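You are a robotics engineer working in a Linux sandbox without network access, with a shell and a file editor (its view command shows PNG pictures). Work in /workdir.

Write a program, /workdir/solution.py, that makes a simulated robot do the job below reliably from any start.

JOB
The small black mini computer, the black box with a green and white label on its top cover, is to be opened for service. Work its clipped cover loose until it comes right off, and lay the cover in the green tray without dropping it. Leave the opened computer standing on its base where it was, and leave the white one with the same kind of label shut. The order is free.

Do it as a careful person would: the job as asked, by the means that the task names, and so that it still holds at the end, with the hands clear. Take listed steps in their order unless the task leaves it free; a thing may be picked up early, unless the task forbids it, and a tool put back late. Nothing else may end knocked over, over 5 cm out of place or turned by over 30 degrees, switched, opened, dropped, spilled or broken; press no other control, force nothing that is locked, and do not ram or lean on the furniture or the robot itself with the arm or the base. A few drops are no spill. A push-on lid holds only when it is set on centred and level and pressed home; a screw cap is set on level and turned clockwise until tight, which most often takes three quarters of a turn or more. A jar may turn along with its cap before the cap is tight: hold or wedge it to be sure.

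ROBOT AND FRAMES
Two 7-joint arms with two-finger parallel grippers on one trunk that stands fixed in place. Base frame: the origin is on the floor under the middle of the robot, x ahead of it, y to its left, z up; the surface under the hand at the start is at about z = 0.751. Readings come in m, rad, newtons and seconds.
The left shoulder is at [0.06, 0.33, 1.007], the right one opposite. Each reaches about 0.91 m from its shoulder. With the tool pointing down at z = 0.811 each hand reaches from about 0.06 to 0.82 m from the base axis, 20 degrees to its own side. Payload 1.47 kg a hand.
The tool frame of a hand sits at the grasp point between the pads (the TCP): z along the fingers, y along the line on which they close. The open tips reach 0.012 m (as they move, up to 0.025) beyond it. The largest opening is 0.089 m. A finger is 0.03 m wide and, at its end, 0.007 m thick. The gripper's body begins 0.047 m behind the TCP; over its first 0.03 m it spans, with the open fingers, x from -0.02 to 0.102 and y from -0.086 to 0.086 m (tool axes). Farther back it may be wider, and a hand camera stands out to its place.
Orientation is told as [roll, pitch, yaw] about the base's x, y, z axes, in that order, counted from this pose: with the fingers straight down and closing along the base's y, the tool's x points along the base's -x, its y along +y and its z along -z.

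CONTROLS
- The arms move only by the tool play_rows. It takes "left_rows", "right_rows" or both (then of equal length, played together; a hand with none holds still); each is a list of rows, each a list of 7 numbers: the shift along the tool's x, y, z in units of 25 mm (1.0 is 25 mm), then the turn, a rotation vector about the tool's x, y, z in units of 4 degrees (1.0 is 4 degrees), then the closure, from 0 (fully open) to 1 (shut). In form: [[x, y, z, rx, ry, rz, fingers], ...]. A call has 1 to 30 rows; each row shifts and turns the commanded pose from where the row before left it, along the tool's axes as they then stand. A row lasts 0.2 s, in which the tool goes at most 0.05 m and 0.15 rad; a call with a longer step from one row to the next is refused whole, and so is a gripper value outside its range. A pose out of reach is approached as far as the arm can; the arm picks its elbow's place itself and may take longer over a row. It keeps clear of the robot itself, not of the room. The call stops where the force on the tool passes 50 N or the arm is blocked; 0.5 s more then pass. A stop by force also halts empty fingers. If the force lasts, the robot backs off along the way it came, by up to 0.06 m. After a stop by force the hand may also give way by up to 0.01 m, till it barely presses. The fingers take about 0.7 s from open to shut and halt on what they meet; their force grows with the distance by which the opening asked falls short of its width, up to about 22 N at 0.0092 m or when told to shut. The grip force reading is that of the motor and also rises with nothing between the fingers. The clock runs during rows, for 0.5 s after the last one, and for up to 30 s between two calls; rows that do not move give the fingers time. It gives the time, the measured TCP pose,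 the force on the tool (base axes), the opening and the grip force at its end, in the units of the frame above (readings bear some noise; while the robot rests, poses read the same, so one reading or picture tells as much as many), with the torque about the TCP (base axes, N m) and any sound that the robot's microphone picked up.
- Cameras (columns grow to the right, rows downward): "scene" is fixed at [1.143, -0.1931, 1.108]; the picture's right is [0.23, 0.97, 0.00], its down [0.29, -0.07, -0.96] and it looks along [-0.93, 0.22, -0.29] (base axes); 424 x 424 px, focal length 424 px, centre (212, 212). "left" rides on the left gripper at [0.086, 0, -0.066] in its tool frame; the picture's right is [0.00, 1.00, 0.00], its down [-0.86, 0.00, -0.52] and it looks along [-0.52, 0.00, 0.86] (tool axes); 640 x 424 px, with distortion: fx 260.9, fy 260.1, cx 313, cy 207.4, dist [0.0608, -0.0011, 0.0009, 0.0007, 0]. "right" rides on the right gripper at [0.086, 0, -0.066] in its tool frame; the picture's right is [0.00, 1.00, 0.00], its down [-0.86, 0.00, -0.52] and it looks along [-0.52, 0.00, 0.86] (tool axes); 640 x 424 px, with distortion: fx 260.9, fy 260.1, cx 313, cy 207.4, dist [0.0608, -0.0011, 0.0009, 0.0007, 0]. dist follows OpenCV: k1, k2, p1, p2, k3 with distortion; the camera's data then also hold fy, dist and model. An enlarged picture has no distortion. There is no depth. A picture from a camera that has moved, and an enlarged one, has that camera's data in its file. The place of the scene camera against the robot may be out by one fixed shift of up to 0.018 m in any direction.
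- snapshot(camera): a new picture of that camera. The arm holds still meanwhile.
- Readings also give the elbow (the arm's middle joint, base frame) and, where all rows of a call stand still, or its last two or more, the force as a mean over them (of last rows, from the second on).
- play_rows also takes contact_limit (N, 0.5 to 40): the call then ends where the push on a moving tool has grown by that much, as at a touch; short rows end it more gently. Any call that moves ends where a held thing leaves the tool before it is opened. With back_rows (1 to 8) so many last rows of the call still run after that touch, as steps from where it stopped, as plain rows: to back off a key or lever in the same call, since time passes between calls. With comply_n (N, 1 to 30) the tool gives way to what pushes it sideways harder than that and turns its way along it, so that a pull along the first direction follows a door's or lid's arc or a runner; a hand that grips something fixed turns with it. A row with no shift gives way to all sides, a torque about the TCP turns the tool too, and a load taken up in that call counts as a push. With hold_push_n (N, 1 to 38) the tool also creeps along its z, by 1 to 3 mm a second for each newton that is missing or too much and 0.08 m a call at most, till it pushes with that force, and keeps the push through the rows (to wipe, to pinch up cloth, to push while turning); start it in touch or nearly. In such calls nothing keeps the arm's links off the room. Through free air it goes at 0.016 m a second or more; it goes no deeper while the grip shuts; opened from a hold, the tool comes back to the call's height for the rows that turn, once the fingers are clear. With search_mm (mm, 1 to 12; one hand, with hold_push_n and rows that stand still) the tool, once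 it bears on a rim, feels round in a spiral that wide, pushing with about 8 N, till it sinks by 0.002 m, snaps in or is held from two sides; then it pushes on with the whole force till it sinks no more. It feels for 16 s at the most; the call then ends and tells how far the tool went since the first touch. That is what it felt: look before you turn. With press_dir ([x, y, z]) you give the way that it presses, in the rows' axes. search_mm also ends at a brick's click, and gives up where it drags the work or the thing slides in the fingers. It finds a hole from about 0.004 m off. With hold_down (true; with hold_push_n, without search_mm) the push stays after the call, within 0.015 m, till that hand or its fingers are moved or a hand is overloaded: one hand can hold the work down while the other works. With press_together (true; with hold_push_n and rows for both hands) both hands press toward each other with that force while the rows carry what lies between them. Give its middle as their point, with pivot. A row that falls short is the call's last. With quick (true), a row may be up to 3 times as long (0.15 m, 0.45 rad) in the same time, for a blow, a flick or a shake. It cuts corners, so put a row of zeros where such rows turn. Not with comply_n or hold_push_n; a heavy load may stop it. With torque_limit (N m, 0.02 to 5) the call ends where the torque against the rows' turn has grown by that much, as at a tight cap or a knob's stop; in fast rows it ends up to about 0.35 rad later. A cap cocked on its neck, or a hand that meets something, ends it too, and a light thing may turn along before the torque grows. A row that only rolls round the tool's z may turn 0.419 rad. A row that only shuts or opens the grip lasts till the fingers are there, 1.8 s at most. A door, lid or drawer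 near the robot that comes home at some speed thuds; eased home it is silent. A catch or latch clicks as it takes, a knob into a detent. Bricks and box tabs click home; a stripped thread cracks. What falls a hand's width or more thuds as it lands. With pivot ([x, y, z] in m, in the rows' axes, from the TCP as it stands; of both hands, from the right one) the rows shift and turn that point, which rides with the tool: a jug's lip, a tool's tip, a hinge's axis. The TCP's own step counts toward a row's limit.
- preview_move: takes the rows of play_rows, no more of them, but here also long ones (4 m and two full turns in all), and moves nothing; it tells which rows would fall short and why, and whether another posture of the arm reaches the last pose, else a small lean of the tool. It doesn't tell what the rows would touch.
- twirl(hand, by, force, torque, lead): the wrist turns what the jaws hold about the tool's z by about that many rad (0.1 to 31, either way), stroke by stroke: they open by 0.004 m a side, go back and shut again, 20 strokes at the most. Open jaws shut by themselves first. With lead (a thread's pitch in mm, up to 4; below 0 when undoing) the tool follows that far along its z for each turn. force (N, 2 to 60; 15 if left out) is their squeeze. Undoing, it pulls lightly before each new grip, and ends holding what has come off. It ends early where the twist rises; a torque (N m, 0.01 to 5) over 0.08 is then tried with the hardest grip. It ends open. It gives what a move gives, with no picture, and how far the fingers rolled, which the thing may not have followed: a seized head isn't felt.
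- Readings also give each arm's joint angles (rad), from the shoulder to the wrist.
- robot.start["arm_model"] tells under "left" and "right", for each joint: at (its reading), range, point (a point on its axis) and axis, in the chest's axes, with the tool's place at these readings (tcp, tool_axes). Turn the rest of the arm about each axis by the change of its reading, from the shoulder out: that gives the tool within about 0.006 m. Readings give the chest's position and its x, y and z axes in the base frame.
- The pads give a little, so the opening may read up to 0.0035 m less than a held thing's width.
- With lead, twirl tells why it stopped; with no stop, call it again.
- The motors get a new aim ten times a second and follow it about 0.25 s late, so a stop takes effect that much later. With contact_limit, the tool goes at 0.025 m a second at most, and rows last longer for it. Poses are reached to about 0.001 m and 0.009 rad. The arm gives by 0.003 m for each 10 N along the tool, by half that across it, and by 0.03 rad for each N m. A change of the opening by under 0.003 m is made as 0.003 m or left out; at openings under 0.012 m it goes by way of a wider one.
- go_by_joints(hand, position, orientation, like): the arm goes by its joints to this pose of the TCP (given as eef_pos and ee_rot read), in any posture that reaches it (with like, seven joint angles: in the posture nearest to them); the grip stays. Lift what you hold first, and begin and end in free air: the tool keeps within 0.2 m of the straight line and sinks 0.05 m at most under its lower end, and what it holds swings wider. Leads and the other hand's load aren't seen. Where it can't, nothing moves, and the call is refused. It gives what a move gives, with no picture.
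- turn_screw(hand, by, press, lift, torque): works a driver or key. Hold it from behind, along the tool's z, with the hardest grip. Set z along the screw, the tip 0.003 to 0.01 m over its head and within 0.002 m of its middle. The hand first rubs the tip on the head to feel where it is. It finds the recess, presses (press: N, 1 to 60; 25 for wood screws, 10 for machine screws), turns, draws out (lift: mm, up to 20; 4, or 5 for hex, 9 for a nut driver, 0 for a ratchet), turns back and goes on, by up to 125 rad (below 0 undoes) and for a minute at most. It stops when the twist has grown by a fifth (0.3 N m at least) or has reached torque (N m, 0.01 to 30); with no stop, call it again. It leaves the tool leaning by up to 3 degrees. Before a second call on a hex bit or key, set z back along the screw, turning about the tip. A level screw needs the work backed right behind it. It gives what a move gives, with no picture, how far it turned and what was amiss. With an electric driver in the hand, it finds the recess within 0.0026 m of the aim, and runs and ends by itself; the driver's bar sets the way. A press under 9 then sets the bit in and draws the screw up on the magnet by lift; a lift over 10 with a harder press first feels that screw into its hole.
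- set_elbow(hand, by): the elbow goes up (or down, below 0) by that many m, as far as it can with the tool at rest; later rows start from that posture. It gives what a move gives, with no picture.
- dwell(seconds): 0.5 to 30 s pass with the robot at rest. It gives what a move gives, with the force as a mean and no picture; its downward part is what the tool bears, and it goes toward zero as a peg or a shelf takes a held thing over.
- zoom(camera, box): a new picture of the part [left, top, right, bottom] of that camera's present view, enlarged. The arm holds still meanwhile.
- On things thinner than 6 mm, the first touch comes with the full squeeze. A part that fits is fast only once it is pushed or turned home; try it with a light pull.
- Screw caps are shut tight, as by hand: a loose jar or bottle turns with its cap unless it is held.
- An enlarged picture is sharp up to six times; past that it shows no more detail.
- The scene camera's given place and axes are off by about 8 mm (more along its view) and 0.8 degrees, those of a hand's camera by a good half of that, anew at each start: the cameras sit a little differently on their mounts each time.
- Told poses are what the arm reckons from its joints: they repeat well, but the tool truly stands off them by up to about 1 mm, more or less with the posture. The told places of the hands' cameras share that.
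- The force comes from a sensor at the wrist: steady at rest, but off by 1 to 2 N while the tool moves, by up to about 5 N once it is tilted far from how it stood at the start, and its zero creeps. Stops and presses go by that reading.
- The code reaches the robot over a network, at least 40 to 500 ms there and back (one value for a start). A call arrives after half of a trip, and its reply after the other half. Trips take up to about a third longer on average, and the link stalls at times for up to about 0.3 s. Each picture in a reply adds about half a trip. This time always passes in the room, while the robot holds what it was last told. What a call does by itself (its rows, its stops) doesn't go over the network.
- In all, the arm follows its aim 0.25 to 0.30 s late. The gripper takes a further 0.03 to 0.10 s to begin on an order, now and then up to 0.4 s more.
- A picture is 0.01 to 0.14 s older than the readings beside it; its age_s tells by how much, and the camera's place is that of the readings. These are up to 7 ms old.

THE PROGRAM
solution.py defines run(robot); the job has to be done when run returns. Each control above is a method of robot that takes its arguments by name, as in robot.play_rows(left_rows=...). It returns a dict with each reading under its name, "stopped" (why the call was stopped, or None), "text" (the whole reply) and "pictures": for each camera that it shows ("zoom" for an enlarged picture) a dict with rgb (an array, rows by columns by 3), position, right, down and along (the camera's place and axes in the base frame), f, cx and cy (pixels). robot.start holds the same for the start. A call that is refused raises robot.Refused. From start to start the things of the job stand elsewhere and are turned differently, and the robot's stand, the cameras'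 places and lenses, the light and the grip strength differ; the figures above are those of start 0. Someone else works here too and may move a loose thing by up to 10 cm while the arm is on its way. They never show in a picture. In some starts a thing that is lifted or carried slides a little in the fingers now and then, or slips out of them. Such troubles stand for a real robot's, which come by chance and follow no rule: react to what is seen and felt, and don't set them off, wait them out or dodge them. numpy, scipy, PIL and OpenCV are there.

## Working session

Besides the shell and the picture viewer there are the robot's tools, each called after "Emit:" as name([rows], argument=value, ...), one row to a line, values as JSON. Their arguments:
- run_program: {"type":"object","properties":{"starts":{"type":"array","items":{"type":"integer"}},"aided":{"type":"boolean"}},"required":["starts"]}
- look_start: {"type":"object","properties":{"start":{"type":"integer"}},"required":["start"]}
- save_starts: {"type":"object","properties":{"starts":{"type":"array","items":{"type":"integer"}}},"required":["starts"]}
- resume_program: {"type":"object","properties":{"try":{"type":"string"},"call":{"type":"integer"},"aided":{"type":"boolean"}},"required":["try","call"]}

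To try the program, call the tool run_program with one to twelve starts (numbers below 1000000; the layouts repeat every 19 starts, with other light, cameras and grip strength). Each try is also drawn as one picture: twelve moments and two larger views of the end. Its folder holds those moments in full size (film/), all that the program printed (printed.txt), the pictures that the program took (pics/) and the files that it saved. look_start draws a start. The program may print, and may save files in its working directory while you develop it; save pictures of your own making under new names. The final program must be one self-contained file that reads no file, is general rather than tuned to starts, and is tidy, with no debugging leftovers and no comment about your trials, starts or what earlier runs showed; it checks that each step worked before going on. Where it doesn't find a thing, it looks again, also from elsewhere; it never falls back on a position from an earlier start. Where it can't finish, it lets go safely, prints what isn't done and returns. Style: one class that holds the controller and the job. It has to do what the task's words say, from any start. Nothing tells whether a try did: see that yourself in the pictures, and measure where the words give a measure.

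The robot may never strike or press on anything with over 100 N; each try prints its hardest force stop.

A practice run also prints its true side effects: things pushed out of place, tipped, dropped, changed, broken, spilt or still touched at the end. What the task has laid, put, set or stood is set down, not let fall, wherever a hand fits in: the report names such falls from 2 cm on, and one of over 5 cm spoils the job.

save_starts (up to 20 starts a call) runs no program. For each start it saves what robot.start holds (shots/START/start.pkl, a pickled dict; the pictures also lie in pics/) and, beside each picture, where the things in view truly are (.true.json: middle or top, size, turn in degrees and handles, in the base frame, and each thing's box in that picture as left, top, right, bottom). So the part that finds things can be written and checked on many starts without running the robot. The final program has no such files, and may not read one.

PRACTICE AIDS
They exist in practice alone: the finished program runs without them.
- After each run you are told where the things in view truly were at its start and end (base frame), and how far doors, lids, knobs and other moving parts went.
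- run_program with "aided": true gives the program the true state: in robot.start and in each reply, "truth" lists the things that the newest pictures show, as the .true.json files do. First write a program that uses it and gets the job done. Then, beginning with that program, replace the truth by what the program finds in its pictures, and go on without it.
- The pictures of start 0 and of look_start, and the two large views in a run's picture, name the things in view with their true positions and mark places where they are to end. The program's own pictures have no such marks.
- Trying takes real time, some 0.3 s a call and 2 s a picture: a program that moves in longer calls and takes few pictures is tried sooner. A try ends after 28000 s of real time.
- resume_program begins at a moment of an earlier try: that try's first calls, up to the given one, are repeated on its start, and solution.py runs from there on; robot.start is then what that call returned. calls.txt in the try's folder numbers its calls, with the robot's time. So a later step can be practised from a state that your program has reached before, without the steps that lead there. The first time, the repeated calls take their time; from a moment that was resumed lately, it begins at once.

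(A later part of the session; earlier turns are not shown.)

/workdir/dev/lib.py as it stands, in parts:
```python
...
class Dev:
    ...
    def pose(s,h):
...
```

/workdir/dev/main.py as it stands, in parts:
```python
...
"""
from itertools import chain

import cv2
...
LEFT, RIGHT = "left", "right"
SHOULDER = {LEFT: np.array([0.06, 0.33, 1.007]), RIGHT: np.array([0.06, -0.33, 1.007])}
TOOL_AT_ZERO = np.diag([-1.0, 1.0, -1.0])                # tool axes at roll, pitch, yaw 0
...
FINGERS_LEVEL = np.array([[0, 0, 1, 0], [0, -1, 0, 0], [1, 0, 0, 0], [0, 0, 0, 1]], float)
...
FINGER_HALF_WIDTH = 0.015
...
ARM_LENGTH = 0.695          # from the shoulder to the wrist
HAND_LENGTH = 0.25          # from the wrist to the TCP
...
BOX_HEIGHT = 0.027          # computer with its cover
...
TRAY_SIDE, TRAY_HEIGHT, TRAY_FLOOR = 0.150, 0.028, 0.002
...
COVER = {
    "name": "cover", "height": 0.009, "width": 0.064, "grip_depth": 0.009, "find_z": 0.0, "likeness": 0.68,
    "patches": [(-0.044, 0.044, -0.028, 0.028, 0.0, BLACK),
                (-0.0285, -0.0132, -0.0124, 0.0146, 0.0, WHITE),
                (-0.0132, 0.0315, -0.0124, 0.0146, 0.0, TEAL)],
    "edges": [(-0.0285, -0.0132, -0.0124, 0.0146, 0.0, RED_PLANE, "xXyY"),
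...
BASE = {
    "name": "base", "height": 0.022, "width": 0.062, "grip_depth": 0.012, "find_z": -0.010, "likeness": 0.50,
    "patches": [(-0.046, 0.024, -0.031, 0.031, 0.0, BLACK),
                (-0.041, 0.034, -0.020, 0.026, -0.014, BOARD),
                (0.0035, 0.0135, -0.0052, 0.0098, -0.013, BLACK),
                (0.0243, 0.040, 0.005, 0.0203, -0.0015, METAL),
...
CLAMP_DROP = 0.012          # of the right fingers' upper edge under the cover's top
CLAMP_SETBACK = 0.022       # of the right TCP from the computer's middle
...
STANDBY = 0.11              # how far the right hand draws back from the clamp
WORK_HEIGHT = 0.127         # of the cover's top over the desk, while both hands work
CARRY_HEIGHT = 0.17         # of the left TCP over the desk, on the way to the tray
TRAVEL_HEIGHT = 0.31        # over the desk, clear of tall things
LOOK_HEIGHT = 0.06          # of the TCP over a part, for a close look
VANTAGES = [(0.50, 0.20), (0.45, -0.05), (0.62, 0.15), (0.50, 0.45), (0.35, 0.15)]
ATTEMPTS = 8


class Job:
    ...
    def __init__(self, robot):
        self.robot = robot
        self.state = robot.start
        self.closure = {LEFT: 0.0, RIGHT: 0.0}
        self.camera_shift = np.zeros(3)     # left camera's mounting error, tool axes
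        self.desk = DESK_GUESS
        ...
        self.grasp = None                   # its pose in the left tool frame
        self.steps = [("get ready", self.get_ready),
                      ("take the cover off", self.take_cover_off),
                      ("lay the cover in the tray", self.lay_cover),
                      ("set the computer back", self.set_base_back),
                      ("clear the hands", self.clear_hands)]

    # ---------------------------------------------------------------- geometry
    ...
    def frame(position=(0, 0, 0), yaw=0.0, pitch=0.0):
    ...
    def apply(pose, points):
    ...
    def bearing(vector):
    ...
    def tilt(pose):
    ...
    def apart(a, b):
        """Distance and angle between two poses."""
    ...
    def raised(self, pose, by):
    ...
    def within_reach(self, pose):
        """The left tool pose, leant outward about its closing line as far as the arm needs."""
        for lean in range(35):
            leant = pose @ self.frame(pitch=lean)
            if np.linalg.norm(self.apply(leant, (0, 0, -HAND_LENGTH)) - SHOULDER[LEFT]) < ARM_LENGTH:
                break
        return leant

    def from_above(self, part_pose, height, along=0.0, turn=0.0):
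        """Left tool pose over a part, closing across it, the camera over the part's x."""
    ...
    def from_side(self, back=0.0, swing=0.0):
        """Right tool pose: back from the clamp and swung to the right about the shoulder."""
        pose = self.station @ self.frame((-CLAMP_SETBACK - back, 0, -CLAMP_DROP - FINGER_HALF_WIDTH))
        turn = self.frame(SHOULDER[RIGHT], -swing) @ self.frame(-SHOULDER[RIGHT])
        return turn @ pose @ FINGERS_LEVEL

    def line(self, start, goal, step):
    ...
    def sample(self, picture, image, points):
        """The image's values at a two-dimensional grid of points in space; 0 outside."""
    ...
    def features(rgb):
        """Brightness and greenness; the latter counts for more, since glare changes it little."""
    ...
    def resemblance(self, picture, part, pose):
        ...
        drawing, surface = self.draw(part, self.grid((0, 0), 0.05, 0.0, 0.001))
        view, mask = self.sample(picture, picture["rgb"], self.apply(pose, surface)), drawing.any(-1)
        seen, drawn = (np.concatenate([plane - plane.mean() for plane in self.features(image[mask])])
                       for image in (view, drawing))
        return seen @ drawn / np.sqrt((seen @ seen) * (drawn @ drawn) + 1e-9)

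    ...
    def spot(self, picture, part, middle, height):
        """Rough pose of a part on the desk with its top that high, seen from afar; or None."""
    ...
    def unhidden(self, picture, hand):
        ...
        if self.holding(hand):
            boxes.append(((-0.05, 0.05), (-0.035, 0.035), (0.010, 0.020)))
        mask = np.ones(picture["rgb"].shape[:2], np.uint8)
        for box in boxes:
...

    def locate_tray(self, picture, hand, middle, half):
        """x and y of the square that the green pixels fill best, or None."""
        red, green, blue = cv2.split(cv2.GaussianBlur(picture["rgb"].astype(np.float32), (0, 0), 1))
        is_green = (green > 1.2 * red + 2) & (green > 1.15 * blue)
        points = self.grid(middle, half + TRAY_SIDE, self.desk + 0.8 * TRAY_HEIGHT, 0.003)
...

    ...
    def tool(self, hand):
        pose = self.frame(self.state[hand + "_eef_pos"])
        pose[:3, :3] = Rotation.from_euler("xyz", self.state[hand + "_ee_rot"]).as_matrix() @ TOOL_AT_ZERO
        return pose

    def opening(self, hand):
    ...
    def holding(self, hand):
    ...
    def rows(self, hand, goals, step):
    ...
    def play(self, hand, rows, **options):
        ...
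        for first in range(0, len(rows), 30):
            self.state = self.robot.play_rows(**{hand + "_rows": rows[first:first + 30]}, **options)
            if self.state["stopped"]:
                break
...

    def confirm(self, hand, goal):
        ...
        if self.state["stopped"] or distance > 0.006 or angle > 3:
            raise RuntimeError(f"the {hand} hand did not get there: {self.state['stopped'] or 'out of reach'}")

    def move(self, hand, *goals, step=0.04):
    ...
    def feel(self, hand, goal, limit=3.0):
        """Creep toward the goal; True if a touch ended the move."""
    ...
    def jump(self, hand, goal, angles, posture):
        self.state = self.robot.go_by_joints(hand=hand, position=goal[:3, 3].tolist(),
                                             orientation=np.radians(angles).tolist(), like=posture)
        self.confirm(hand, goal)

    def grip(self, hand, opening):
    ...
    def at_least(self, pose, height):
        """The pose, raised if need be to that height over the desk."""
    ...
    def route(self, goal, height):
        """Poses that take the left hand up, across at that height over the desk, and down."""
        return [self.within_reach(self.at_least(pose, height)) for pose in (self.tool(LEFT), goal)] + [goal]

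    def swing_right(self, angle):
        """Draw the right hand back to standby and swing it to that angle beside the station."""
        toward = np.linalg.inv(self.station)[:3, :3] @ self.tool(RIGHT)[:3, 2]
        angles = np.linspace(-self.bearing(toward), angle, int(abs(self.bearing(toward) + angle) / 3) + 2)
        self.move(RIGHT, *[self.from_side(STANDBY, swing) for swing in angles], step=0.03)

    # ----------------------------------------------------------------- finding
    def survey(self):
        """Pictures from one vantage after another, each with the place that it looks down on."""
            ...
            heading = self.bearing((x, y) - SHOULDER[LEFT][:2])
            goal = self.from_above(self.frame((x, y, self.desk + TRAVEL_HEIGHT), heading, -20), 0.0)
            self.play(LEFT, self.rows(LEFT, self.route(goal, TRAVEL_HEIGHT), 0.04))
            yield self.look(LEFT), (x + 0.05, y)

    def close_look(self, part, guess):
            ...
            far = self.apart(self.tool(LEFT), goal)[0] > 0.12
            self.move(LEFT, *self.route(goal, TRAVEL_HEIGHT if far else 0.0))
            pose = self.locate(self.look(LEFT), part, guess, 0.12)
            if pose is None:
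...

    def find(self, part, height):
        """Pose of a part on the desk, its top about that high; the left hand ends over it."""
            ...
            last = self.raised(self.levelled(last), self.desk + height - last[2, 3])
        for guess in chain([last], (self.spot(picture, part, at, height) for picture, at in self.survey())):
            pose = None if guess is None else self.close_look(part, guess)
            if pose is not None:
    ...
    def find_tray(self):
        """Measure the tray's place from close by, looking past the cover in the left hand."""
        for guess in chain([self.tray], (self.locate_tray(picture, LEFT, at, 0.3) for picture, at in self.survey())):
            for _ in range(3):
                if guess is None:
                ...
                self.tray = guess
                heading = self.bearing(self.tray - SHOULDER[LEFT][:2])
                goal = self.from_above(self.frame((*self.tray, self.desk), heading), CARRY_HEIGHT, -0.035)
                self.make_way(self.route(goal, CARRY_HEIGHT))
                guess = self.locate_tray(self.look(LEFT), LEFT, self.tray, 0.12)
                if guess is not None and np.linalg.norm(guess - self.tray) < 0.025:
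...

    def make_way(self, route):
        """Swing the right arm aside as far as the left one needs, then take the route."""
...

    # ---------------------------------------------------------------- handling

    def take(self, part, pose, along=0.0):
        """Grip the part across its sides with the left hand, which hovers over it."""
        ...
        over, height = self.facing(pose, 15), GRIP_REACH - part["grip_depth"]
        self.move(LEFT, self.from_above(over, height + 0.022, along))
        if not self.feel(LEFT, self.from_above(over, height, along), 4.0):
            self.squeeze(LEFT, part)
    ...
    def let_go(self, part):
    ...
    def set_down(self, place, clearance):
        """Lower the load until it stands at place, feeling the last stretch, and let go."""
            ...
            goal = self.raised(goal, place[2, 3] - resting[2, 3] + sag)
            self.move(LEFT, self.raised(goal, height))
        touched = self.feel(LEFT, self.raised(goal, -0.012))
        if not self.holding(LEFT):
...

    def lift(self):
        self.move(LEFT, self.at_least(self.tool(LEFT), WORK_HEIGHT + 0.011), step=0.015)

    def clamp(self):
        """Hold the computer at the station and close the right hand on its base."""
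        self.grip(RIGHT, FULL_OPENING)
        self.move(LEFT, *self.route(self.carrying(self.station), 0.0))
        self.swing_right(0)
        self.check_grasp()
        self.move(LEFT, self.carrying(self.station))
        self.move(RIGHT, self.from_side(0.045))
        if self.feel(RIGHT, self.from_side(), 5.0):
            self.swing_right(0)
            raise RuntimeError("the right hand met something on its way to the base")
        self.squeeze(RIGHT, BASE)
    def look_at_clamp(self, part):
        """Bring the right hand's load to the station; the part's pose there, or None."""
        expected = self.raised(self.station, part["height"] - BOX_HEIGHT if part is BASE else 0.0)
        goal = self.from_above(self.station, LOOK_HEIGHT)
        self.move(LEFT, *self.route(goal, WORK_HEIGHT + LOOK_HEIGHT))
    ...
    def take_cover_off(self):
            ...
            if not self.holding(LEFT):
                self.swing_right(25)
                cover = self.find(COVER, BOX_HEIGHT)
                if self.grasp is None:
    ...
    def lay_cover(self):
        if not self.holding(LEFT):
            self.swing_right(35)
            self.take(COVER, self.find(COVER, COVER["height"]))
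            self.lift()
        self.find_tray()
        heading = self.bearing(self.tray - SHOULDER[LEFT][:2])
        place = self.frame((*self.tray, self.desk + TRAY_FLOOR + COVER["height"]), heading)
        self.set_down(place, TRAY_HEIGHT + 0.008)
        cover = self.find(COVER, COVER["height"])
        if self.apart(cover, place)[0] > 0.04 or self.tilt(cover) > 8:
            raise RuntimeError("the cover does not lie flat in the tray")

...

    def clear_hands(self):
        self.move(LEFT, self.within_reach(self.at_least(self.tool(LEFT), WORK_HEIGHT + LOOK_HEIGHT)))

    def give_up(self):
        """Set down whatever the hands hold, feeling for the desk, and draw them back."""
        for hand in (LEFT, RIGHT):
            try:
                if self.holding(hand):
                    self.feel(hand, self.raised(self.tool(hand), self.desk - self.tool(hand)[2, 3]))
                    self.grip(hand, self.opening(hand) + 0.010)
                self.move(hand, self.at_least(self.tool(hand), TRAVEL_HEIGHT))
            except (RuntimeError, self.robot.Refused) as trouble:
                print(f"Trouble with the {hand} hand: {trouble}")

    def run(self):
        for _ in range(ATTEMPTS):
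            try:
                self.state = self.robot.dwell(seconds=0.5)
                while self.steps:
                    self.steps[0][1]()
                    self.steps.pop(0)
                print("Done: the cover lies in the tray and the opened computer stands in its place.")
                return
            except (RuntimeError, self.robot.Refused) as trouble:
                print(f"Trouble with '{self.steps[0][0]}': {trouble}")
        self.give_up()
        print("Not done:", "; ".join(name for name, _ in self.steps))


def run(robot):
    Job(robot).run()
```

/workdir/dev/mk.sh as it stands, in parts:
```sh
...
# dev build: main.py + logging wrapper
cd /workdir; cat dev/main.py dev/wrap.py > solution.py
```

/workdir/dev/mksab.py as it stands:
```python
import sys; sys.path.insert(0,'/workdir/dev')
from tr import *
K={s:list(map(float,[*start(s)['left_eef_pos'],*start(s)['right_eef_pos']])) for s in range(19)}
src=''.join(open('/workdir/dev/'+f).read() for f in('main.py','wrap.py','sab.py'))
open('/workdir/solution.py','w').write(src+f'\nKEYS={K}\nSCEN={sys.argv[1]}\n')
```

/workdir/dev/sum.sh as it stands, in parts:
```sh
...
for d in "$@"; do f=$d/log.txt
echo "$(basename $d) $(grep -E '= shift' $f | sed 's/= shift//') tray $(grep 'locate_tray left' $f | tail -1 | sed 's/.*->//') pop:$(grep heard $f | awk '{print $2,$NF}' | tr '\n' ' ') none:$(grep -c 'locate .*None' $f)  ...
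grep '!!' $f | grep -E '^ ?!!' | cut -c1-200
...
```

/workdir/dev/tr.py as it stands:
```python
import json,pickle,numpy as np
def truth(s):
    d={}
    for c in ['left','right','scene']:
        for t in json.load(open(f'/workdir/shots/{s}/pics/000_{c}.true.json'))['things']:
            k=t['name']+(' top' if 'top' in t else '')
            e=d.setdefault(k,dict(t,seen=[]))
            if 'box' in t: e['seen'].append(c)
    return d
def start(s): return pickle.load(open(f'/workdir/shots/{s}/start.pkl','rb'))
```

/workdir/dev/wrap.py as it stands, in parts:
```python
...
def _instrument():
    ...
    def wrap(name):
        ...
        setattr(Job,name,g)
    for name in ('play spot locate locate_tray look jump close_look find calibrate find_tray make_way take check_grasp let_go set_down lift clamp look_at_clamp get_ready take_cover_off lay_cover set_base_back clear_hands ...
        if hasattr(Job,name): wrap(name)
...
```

```bash
cd /workdir && cp dev/main.py dev/main_v1.py && python3 - <<'E'
p='dev/main.py'; s=open(p).read()
def rep(a,b):
    global s
    assert s.count(a)==1,(s.count(a),a)
    s=s.replace(a,b)
rep("from itertools import chain\n","from itertools import chain, cycle\n")
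rep('''    "name": "cover", "height": 0.009, "width": 0.064, "grip_depth": 0.009, "find_z": 0.0, "likeness": 0.68,
''','''    "name": "cover", "height": 0.009, "width": 0.064, "grip_depth": 0.009,
    "find_z": 0.0, "likeness": 0.68,
''')
rep('''    "name": "base", "height": 0.022, "width": 0.062, "grip_depth": 0.012, "find_z": -0.010, "likeness": 0.50,
''','''    "name": "base", "height": 0.022, "width": 0.062, "grip_depth": 0.012,
    "find_z": -0.010, "likeness": 0.50,
''')
rep('''ATTEMPTS = 8
''','''GRIP_PLACES = (0.0, -0.03, 0.03)    # along a loose part, tried in turn
ATTEMPTS = 6                # at each step
''')
rep('''        self.steps = [("get ready", self.get_ready),
                      ("take the cover off", self.take_cover_off),
                      ("lay the cover in the tray", self.lay_cover),
                      ("set the computer back", self.set_base_back),
                      ("clear the hands", self.clear_hands)]
''','''        self.grip_places = cycle(GRIP_PLACES)
''')
rep('''        """The left tool pose, leant outward about its closing line as far as the arm needs."""
        for lean in range(35):
            leant = pose @ self.frame(pitch=lean)
            if np.linalg.norm(self.apply(leant, (0, 0, -HAND_LENGTH)) - SHOULDER[LEFT]) < ARM_LENGTH:
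''','''        """The left tool pose, leant outward about its closing line as far as the arm needs."""
        for lean in range(35):
            leant = pose @ self.frame(pitch=lean)
            wrist = self.apply(leant, (0, 0, -HAND_LENGTH))
            if np.linalg.norm(wrist - SHOULDER[LEFT]) < ARM_LENGTH:
''')
rep('''        pose = self.station @ self.frame((-CLAMP_SETBACK - back, 0, -CLAMP_DROP - FINGER_HALF_WIDTH))
        turn = self.frame(SHOULDER[RIGHT], -swing) @ self.frame(-SHOULDER[RIGHT])
        return turn @ pose @ FINGERS_LEVEL
''','''        offset = self.frame((-CLAMP_SETBACK - back, 0, -CLAMP_DROP - FINGER_HALF_WIDTH))
        turn = self.frame(SHOULDER[RIGHT], -swing) @ self.frame(-SHOULDER[RIGHT])
        return turn @ self.station @ offset @ FINGERS_LEVEL
''')
rep('''        view, mask = self.sample(picture, picture["rgb"], self.apply(pose, surface)), drawing.any(-1)
        seen, drawn = (np.concatenate([plane - plane.mean() for plane in self.features(image[mask])])
                       for image in (view, drawing))
''','''        view = self.sample(picture, picture["rgb"], self.apply(pose, surface))
        seen, drawn = (np.concatenate([plane - plane.mean() for plane in self.features(pixels)])
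                       for pixels in (view[drawing.any(-1)], drawing[drawing.any(-1)]))
''')
rep('''            boxes.append(((-0.05, 0.05), (-0.035, 0.035), (0.010, 0.020)))
''','''            boxes.append((self.grasp[0, 3] + [-0.05, 0.05], (-0.035, 0.035), (0.010, 0.020)))
''')
rep('''        red, green, blue = cv2.split(cv2.GaussianBlur(picture["rgb"].astype(np.float32), (0, 0), 1))
''','''        image = cv2.GaussianBlur(picture["rgb"].astype(np.float32), (0, 0), 1)
        red, green, blue = cv2.split(image)
''')
rep('''        pose[:3, :3] = Rotation.from_euler("xyz", self.state[hand + "_ee_rot"]).as_matrix() @ TOOL_AT_ZERO
''','''        turn = Rotation.from_euler("xyz", self.state[hand + "_ee_rot"])
        pose[:3, :3] = turn.as_matrix() @ TOOL_AT_ZERO
''')
rep('''            self.state = self.robot.play_rows(**{hand + "_rows": rows[first:first + 30]}, **options)
''','''            options[hand + "_rows"] = rows[first:first + 30]
            self.state = self.robot.play_rows(**options)
''')
rep('''            raise RuntimeError(f"the {hand} hand did not get there: {self.state['stopped'] or 'out of reach'}")
''','''            reason = self.state["stopped"] or "it fell short"
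            raise RuntimeError(f"the {hand} hand did not get there: {reason}")
''')
rep('''        self.state = self.robot.go_by_joints(hand=hand, position=goal[:3, 3].tolist(),
                                             orientation=np.radians(angles).tolist(), like=posture)
''','''        self.state = self.robot.go_by_joints(hand=hand, position=goal[:3, 3].tolist(), like=posture,
                                             orientation=np.radians(angles).tolist())
''')
rep('''        return [self.within_reach(self.at_least(pose, height)) for pose in (self.tool(LEFT), goal)] + [goal]

    def swing_right(self, angle):
        """Draw the right hand back to standby and swing it to that angle beside the station."""
        toward = np.linalg.inv(self.station)[:3, :3] @ self.tool(RIGHT)[:3, 2]
        angles = np.linspace(-self.bearing(toward), angle, int(abs(self.bearing(toward) + angle) / 3) + 2)
        self.move(RIGHT, *[self.from_side(STANDBY, swing) for swing in angles], step=0.03)
''','''        corners = [self.at_least(pose, height) for pose in (self.tool(LEFT), goal)]
        return [*map(self.within_reach, corners), goal]

    def swung(self):
        """Angle by which the right hand stands aside from the station."""
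        return -self.bearing(self.station[:3, :3].T @ self.tool(RIGHT)[:3, 2])

    def swing_right(self, angle):
        """Draw the right hand back to standby and swing it to that angle beside the station."""
        angles = np.linspace(self.swung(), angle, int(abs(self.swung() - angle) / 3) + 2)
        self.move(RIGHT, *[self.from_side(STANDBY, swing) for swing in angles], step=0.03)

    def clear_right(self, angle):
        """Have the right hand at standby, at least that far aside."""
        angle = max(angle, self.swung())
        if self.apart(self.tool(RIGHT), self.from_side(STANDBY, angle))[0] > 0.015:
            self.swing_right(angle)

    def travel(self, goal, height):
        """Take the left hand to the goal, across at that height; a level right hand makes way."""
        route = self.route(goal, height)
        if self.tilt(self.tool(RIGHT)) > 80:
            target = goal[:2, 3] - SHOULDER[RIGHT][:2]
            wrist = self.apply(self.from_side(STANDBY), (0, 0, -HAND_LENGTH)) - SHOULDER[RIGHT]
            berth = np.degrees(np.arcsin(min(1.0, ARMS_APART / np.linalg.norm(target))))
            for extra in (0, 8, 16, 24):
                self.clear_right(self.bearing(wrist) - self.bearing(target) + berth + extra)
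                preview = self.robot.preview_move(left_rows=self.rows(LEFT, route, 1.0)[:30])
                if "other arm" not in preview["text"]:
                    break
        self.move(LEFT, *route)
''')
rep('''WORK_HEIGHT = 0.127 ''','''ARMS_APART = 0.22           # the least berth between the left hand and the right arm's plane
WORK_HEIGHT = 0.127 ''')
rep('''            goal = self.from_above(self.frame((x, y, self.desk + TRAVEL_HEIGHT), heading, -20), 0.0)
''','''            view = self.frame((x, y, self.desk + TRAVEL_HEIGHT), heading, -20)
            goal = self.from_above(view, 0.0)
''')
rep('''            self.move(LEFT, *self.route(goal, TRAVEL_HEIGHT if far else 0.0))
''','''            self.travel(goal, TRAVEL_HEIGHT if far else 0.0)
''')
rep('''        for guess in chain([last], (self.spot(picture, part, at, height) for picture, at in self.survey())):
''','''        sightings = (self.spot(picture, part, at, height) for picture, at in self.survey())
        for guess in chain([last], sightings):
''')
rep('''        for guess in chain([self.tray], (self.locate_tray(picture, LEFT, at, 0.3) for picture, at in self.survey())):
''','''        sightings = (self.locate_tray(picture, LEFT, at, 0.3) for picture, at in self.survey())
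        for guess in chain([self.tray], sightings):
''')
rep('''                heading = self.bearing(self.tray - SHOULDER[LEFT][:2])
                goal = self.from_above(self.frame((*self.tray, self.desk), heading), CARRY_HEIGHT, -0.035)
                self.make_way(self.route(goal, CARRY_HEIGHT))
''','''                self.travel(self.from_above(self.in_tray(), CARRY_HEIGHT, -0.035), CARRY_HEIGHT)
''')
a=s.index("    def make_way(self, route):"); b=s.index("    # ---------------------------------------------------------------- handling")
s=s[:a]+'''    def in_tray(self):
        """The cover's pose in the middle of the tray, in line with the left arm."""
        heading = self.bearing(self.tray - SHOULDER[LEFT][:2])
        return self.frame((*self.tray, self.desk + TRAY_FLOOR + COVER["height"]), heading)

'''+s[b:]
rep('''CARRY_HEIGHT = 0.17 ''','''CARRY_HEIGHT = 0.16 ''')
rep('''        self.move(LEFT, self.from_above(over, height + 0.022, along))
''','''        self.move(LEFT, self.from_above(self.at_least(over, BOX_HEIGHT), height + 0.032, along))
''')
rep('''            self.move(LEFT, self.raised(goal, height))
        touched''','''            across = self.tool(LEFT)[2, 3] - self.desk
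            self.move(LEFT, *self.route(self.raised(goal, height), across))
        touched''')
rep('''    def lift(self):
        self.move(LEFT, self.at_least(self.tool(LEFT), WORK_HEIGHT + 0.011), step=0.015)
''','''    def lift(self):
        """Raise the load to working height, the first stretch with a limit on the pull."""
        part = self.load
        if self.feel(LEFT, self.at_least(self.tool(LEFT), 0.06), 15.0):
            self.let_go(part)
            raise RuntimeError(f"the {part['name']} did not come up with the hand")
        self.move(LEFT, self.at_least(self.tool(LEFT), WORK_HEIGHT + 0.011), step=0.015)

    def pick_up(self, part):
        """Find a part that lies loose on the desk, and lift it."""
        self.clear_right(35)
        self.take(part, self.find(part, part["height"]), next(self.grip_places))
        self.lift()
''')
rep('''        expected = self.raised(self.station, part["height"] - BOX_HEIGHT if part is BASE else 0.0)
''','''        expected = self.raised(self.station, BASE["height"] - BOX_HEIGHT if part is BASE else 0.0)
''')
rep('''                self.swing_right(25)
                cover = self.find''','''                self.clear_right(25)
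                cover = self.find''')
rep('''            self.swing_right(35)
            self.take(COVER, self.find(COVER, COVER["height"]))
            self.lift()
        self.find_tray()
        heading = self.bearing(self.tray - SHOULDER[LEFT][:2])
        place = self.frame((*self.tray, self.desk + TRAY_FLOOR + COVER["height"]), heading)
        self.set_down(place, TRAY_HEIGHT + 0.008)
        cover = self.find(COVER, COVER["height"])
        if self.apart(cover, place)[0] > 0.04 or self.tilt(cover) > 8:
''','''            self.pick_up(COVER)
        self.find_tray()
        self.set_down(self.in_tray(), TRAY_HEIGHT + 0.008)
        cover = self.find(COVER, COVER["height"])
        if self.apart(cover, self.in_tray())[0] > 0.04 or self.tilt(cover) > 8:
''')
rep('''            self.swing_right(35)
            self.take(BASE, self.find(BASE, BASE["height"]))
            self.lift()
        self.swing_right(10)
''','''            self.pick_up(BASE)
        self.clear_right(10)
''')
a=s.index("    def clear_hands(self):"); b=s.index("def run(robot):")
s=s[:a]+'''    def clear_hands(self):
        clear = self.at_least(self.tool(LEFT), WORK_HEIGHT + LOOK_HEIGHT)
        self.move(LEFT, self.within_reach(clear))

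    def empty_hand(self, hand):
        """Set the hand's load down where it is, feeling for the desk, and draw back."""
        if self.holding(hand):
            self.feel(hand, self.raised(self.tool(hand), self.desk - self.tool(hand)[2, 3]))
            self.grip(hand, self.opening(hand) + 0.010)
            self.move(hand, self.at_least(self.tool(hand), WORK_HEIGHT))

    def attempt(self, name, step, *arguments):
        """Try a step until it works, each time from the state that the last try left."""
        for _ in range(ATTEMPTS):
            try:
                self.state = self.robot.dwell(seconds=0.5)
                step(*arguments)
                return True
            except (RuntimeError, self.robot.Refused) as trouble:
                print(f"Trouble with '{name}': {trouble}")
        return False

    def run(self):
        done = dict.fromkeys(["take the cover off", "lay the cover in the tray",
                              "set the computer back", "clear the hands"], False)
        if self.attempt("get ready", self.get_ready):
            done["take the cover off"] = self.attempt("take the cover off", self.take_cover_off)


'''+s[b:]
open(p,'w').write(s)
E
awk 'length>100{print FILENAME": "FNR": "length}' dev/main.py
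```

```text
(no output)
```

```bash
cd /workdir && python3 - <<'E'
p='dev/main.py'; s=open(p).read()
a=s.index("    def clear_hands(self):"); b=s.index("def run(robot):")
s=s[:a]+'''    def empty_hand(self, hand):
        """If the hand still holds something, set it down on the spot, feeling for the desk."""
        if self.holding(hand):
            self.feel(hand, self.raised(self.tool(hand), self.desk - self.tool(hand)[2, 3]))
            self.grip(hand, self.opening(hand) + 0.010)
            self.move(hand, self.raised(self.tool(hand), 0.06))

    def clear_hands(self):
        for hand in (LEFT, RIGHT):
            self.empty_hand(hand)
        clear = self.at_least(self.tool(LEFT), WORK_HEIGHT + LOOK_HEIGHT)
        self.move(LEFT, self.within_reach(clear))

    def attempt(self, step, *arguments):
        """Try a step until it works, each time from the state that the last try left."""
        for _ in range(ATTEMPTS):
            try:
                self.state = self.robot.dwell(seconds=0.5)
                step(*arguments)
                return True
            except (RuntimeError, self.robot.Refused) as trouble:
                print(f"Trouble in {step.__name__}: {trouble}")
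        return False

    def run(self):
        opened = self.attempt(self.get_ready) and self.attempt(self.take_cover_off)
        laid = opened and self.attempt(self.lay_cover)
        back = opened and self.attempt(self.empty_hand, LEFT) and self.attempt(self.set_base_back)
        clear = self.attempt(self.clear_hands)
        for done, task in ((opened, "take the cover off"), (laid, "lay the cover in the tray"),
                           (back, "set the opened computer back"), (clear, "clear the hands")):
            print("Done:" if done else "Not done:", task)


'''+s[b:]
s=s.replace("# of the left TCP over the desk, on the way to the tray","# of the left TCP, on the way to the tray")
open(p,'w').write(s)
p='dev/wrap.py'; s=open(p).read()
s=s.replace("make_way take","travel pick_up empty_hand take")
open(p,'w').write(s)
E
sed -i 's/grep -A1 make_way/grep -A1 "> travel"/' dev/sum.sh
awk 'length>100{print FILENAME": "FNR": "length}' dev/main.py; python3 -m pyflakes dev/main.py 2>/dev/null; python3 -c "import ast;ast.parse(open('dev/main.py').read())"
python3 dev/mksab.py "{3:('drop','find_tray travel','left',1,0.5,'left'),4:('drop','find_tray travel','right',1,0.2,'right'),2:('drop','clamp','left',1,0.6,'left'),5:('drop','set_base_back set_down','left',1,0.4,'left'),6:('drop','find_tray travel','left',1,0.35,'left'),7:('drop','find_tray travel','right',1,0.6,'right')}"
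```

```text
(no output)
```

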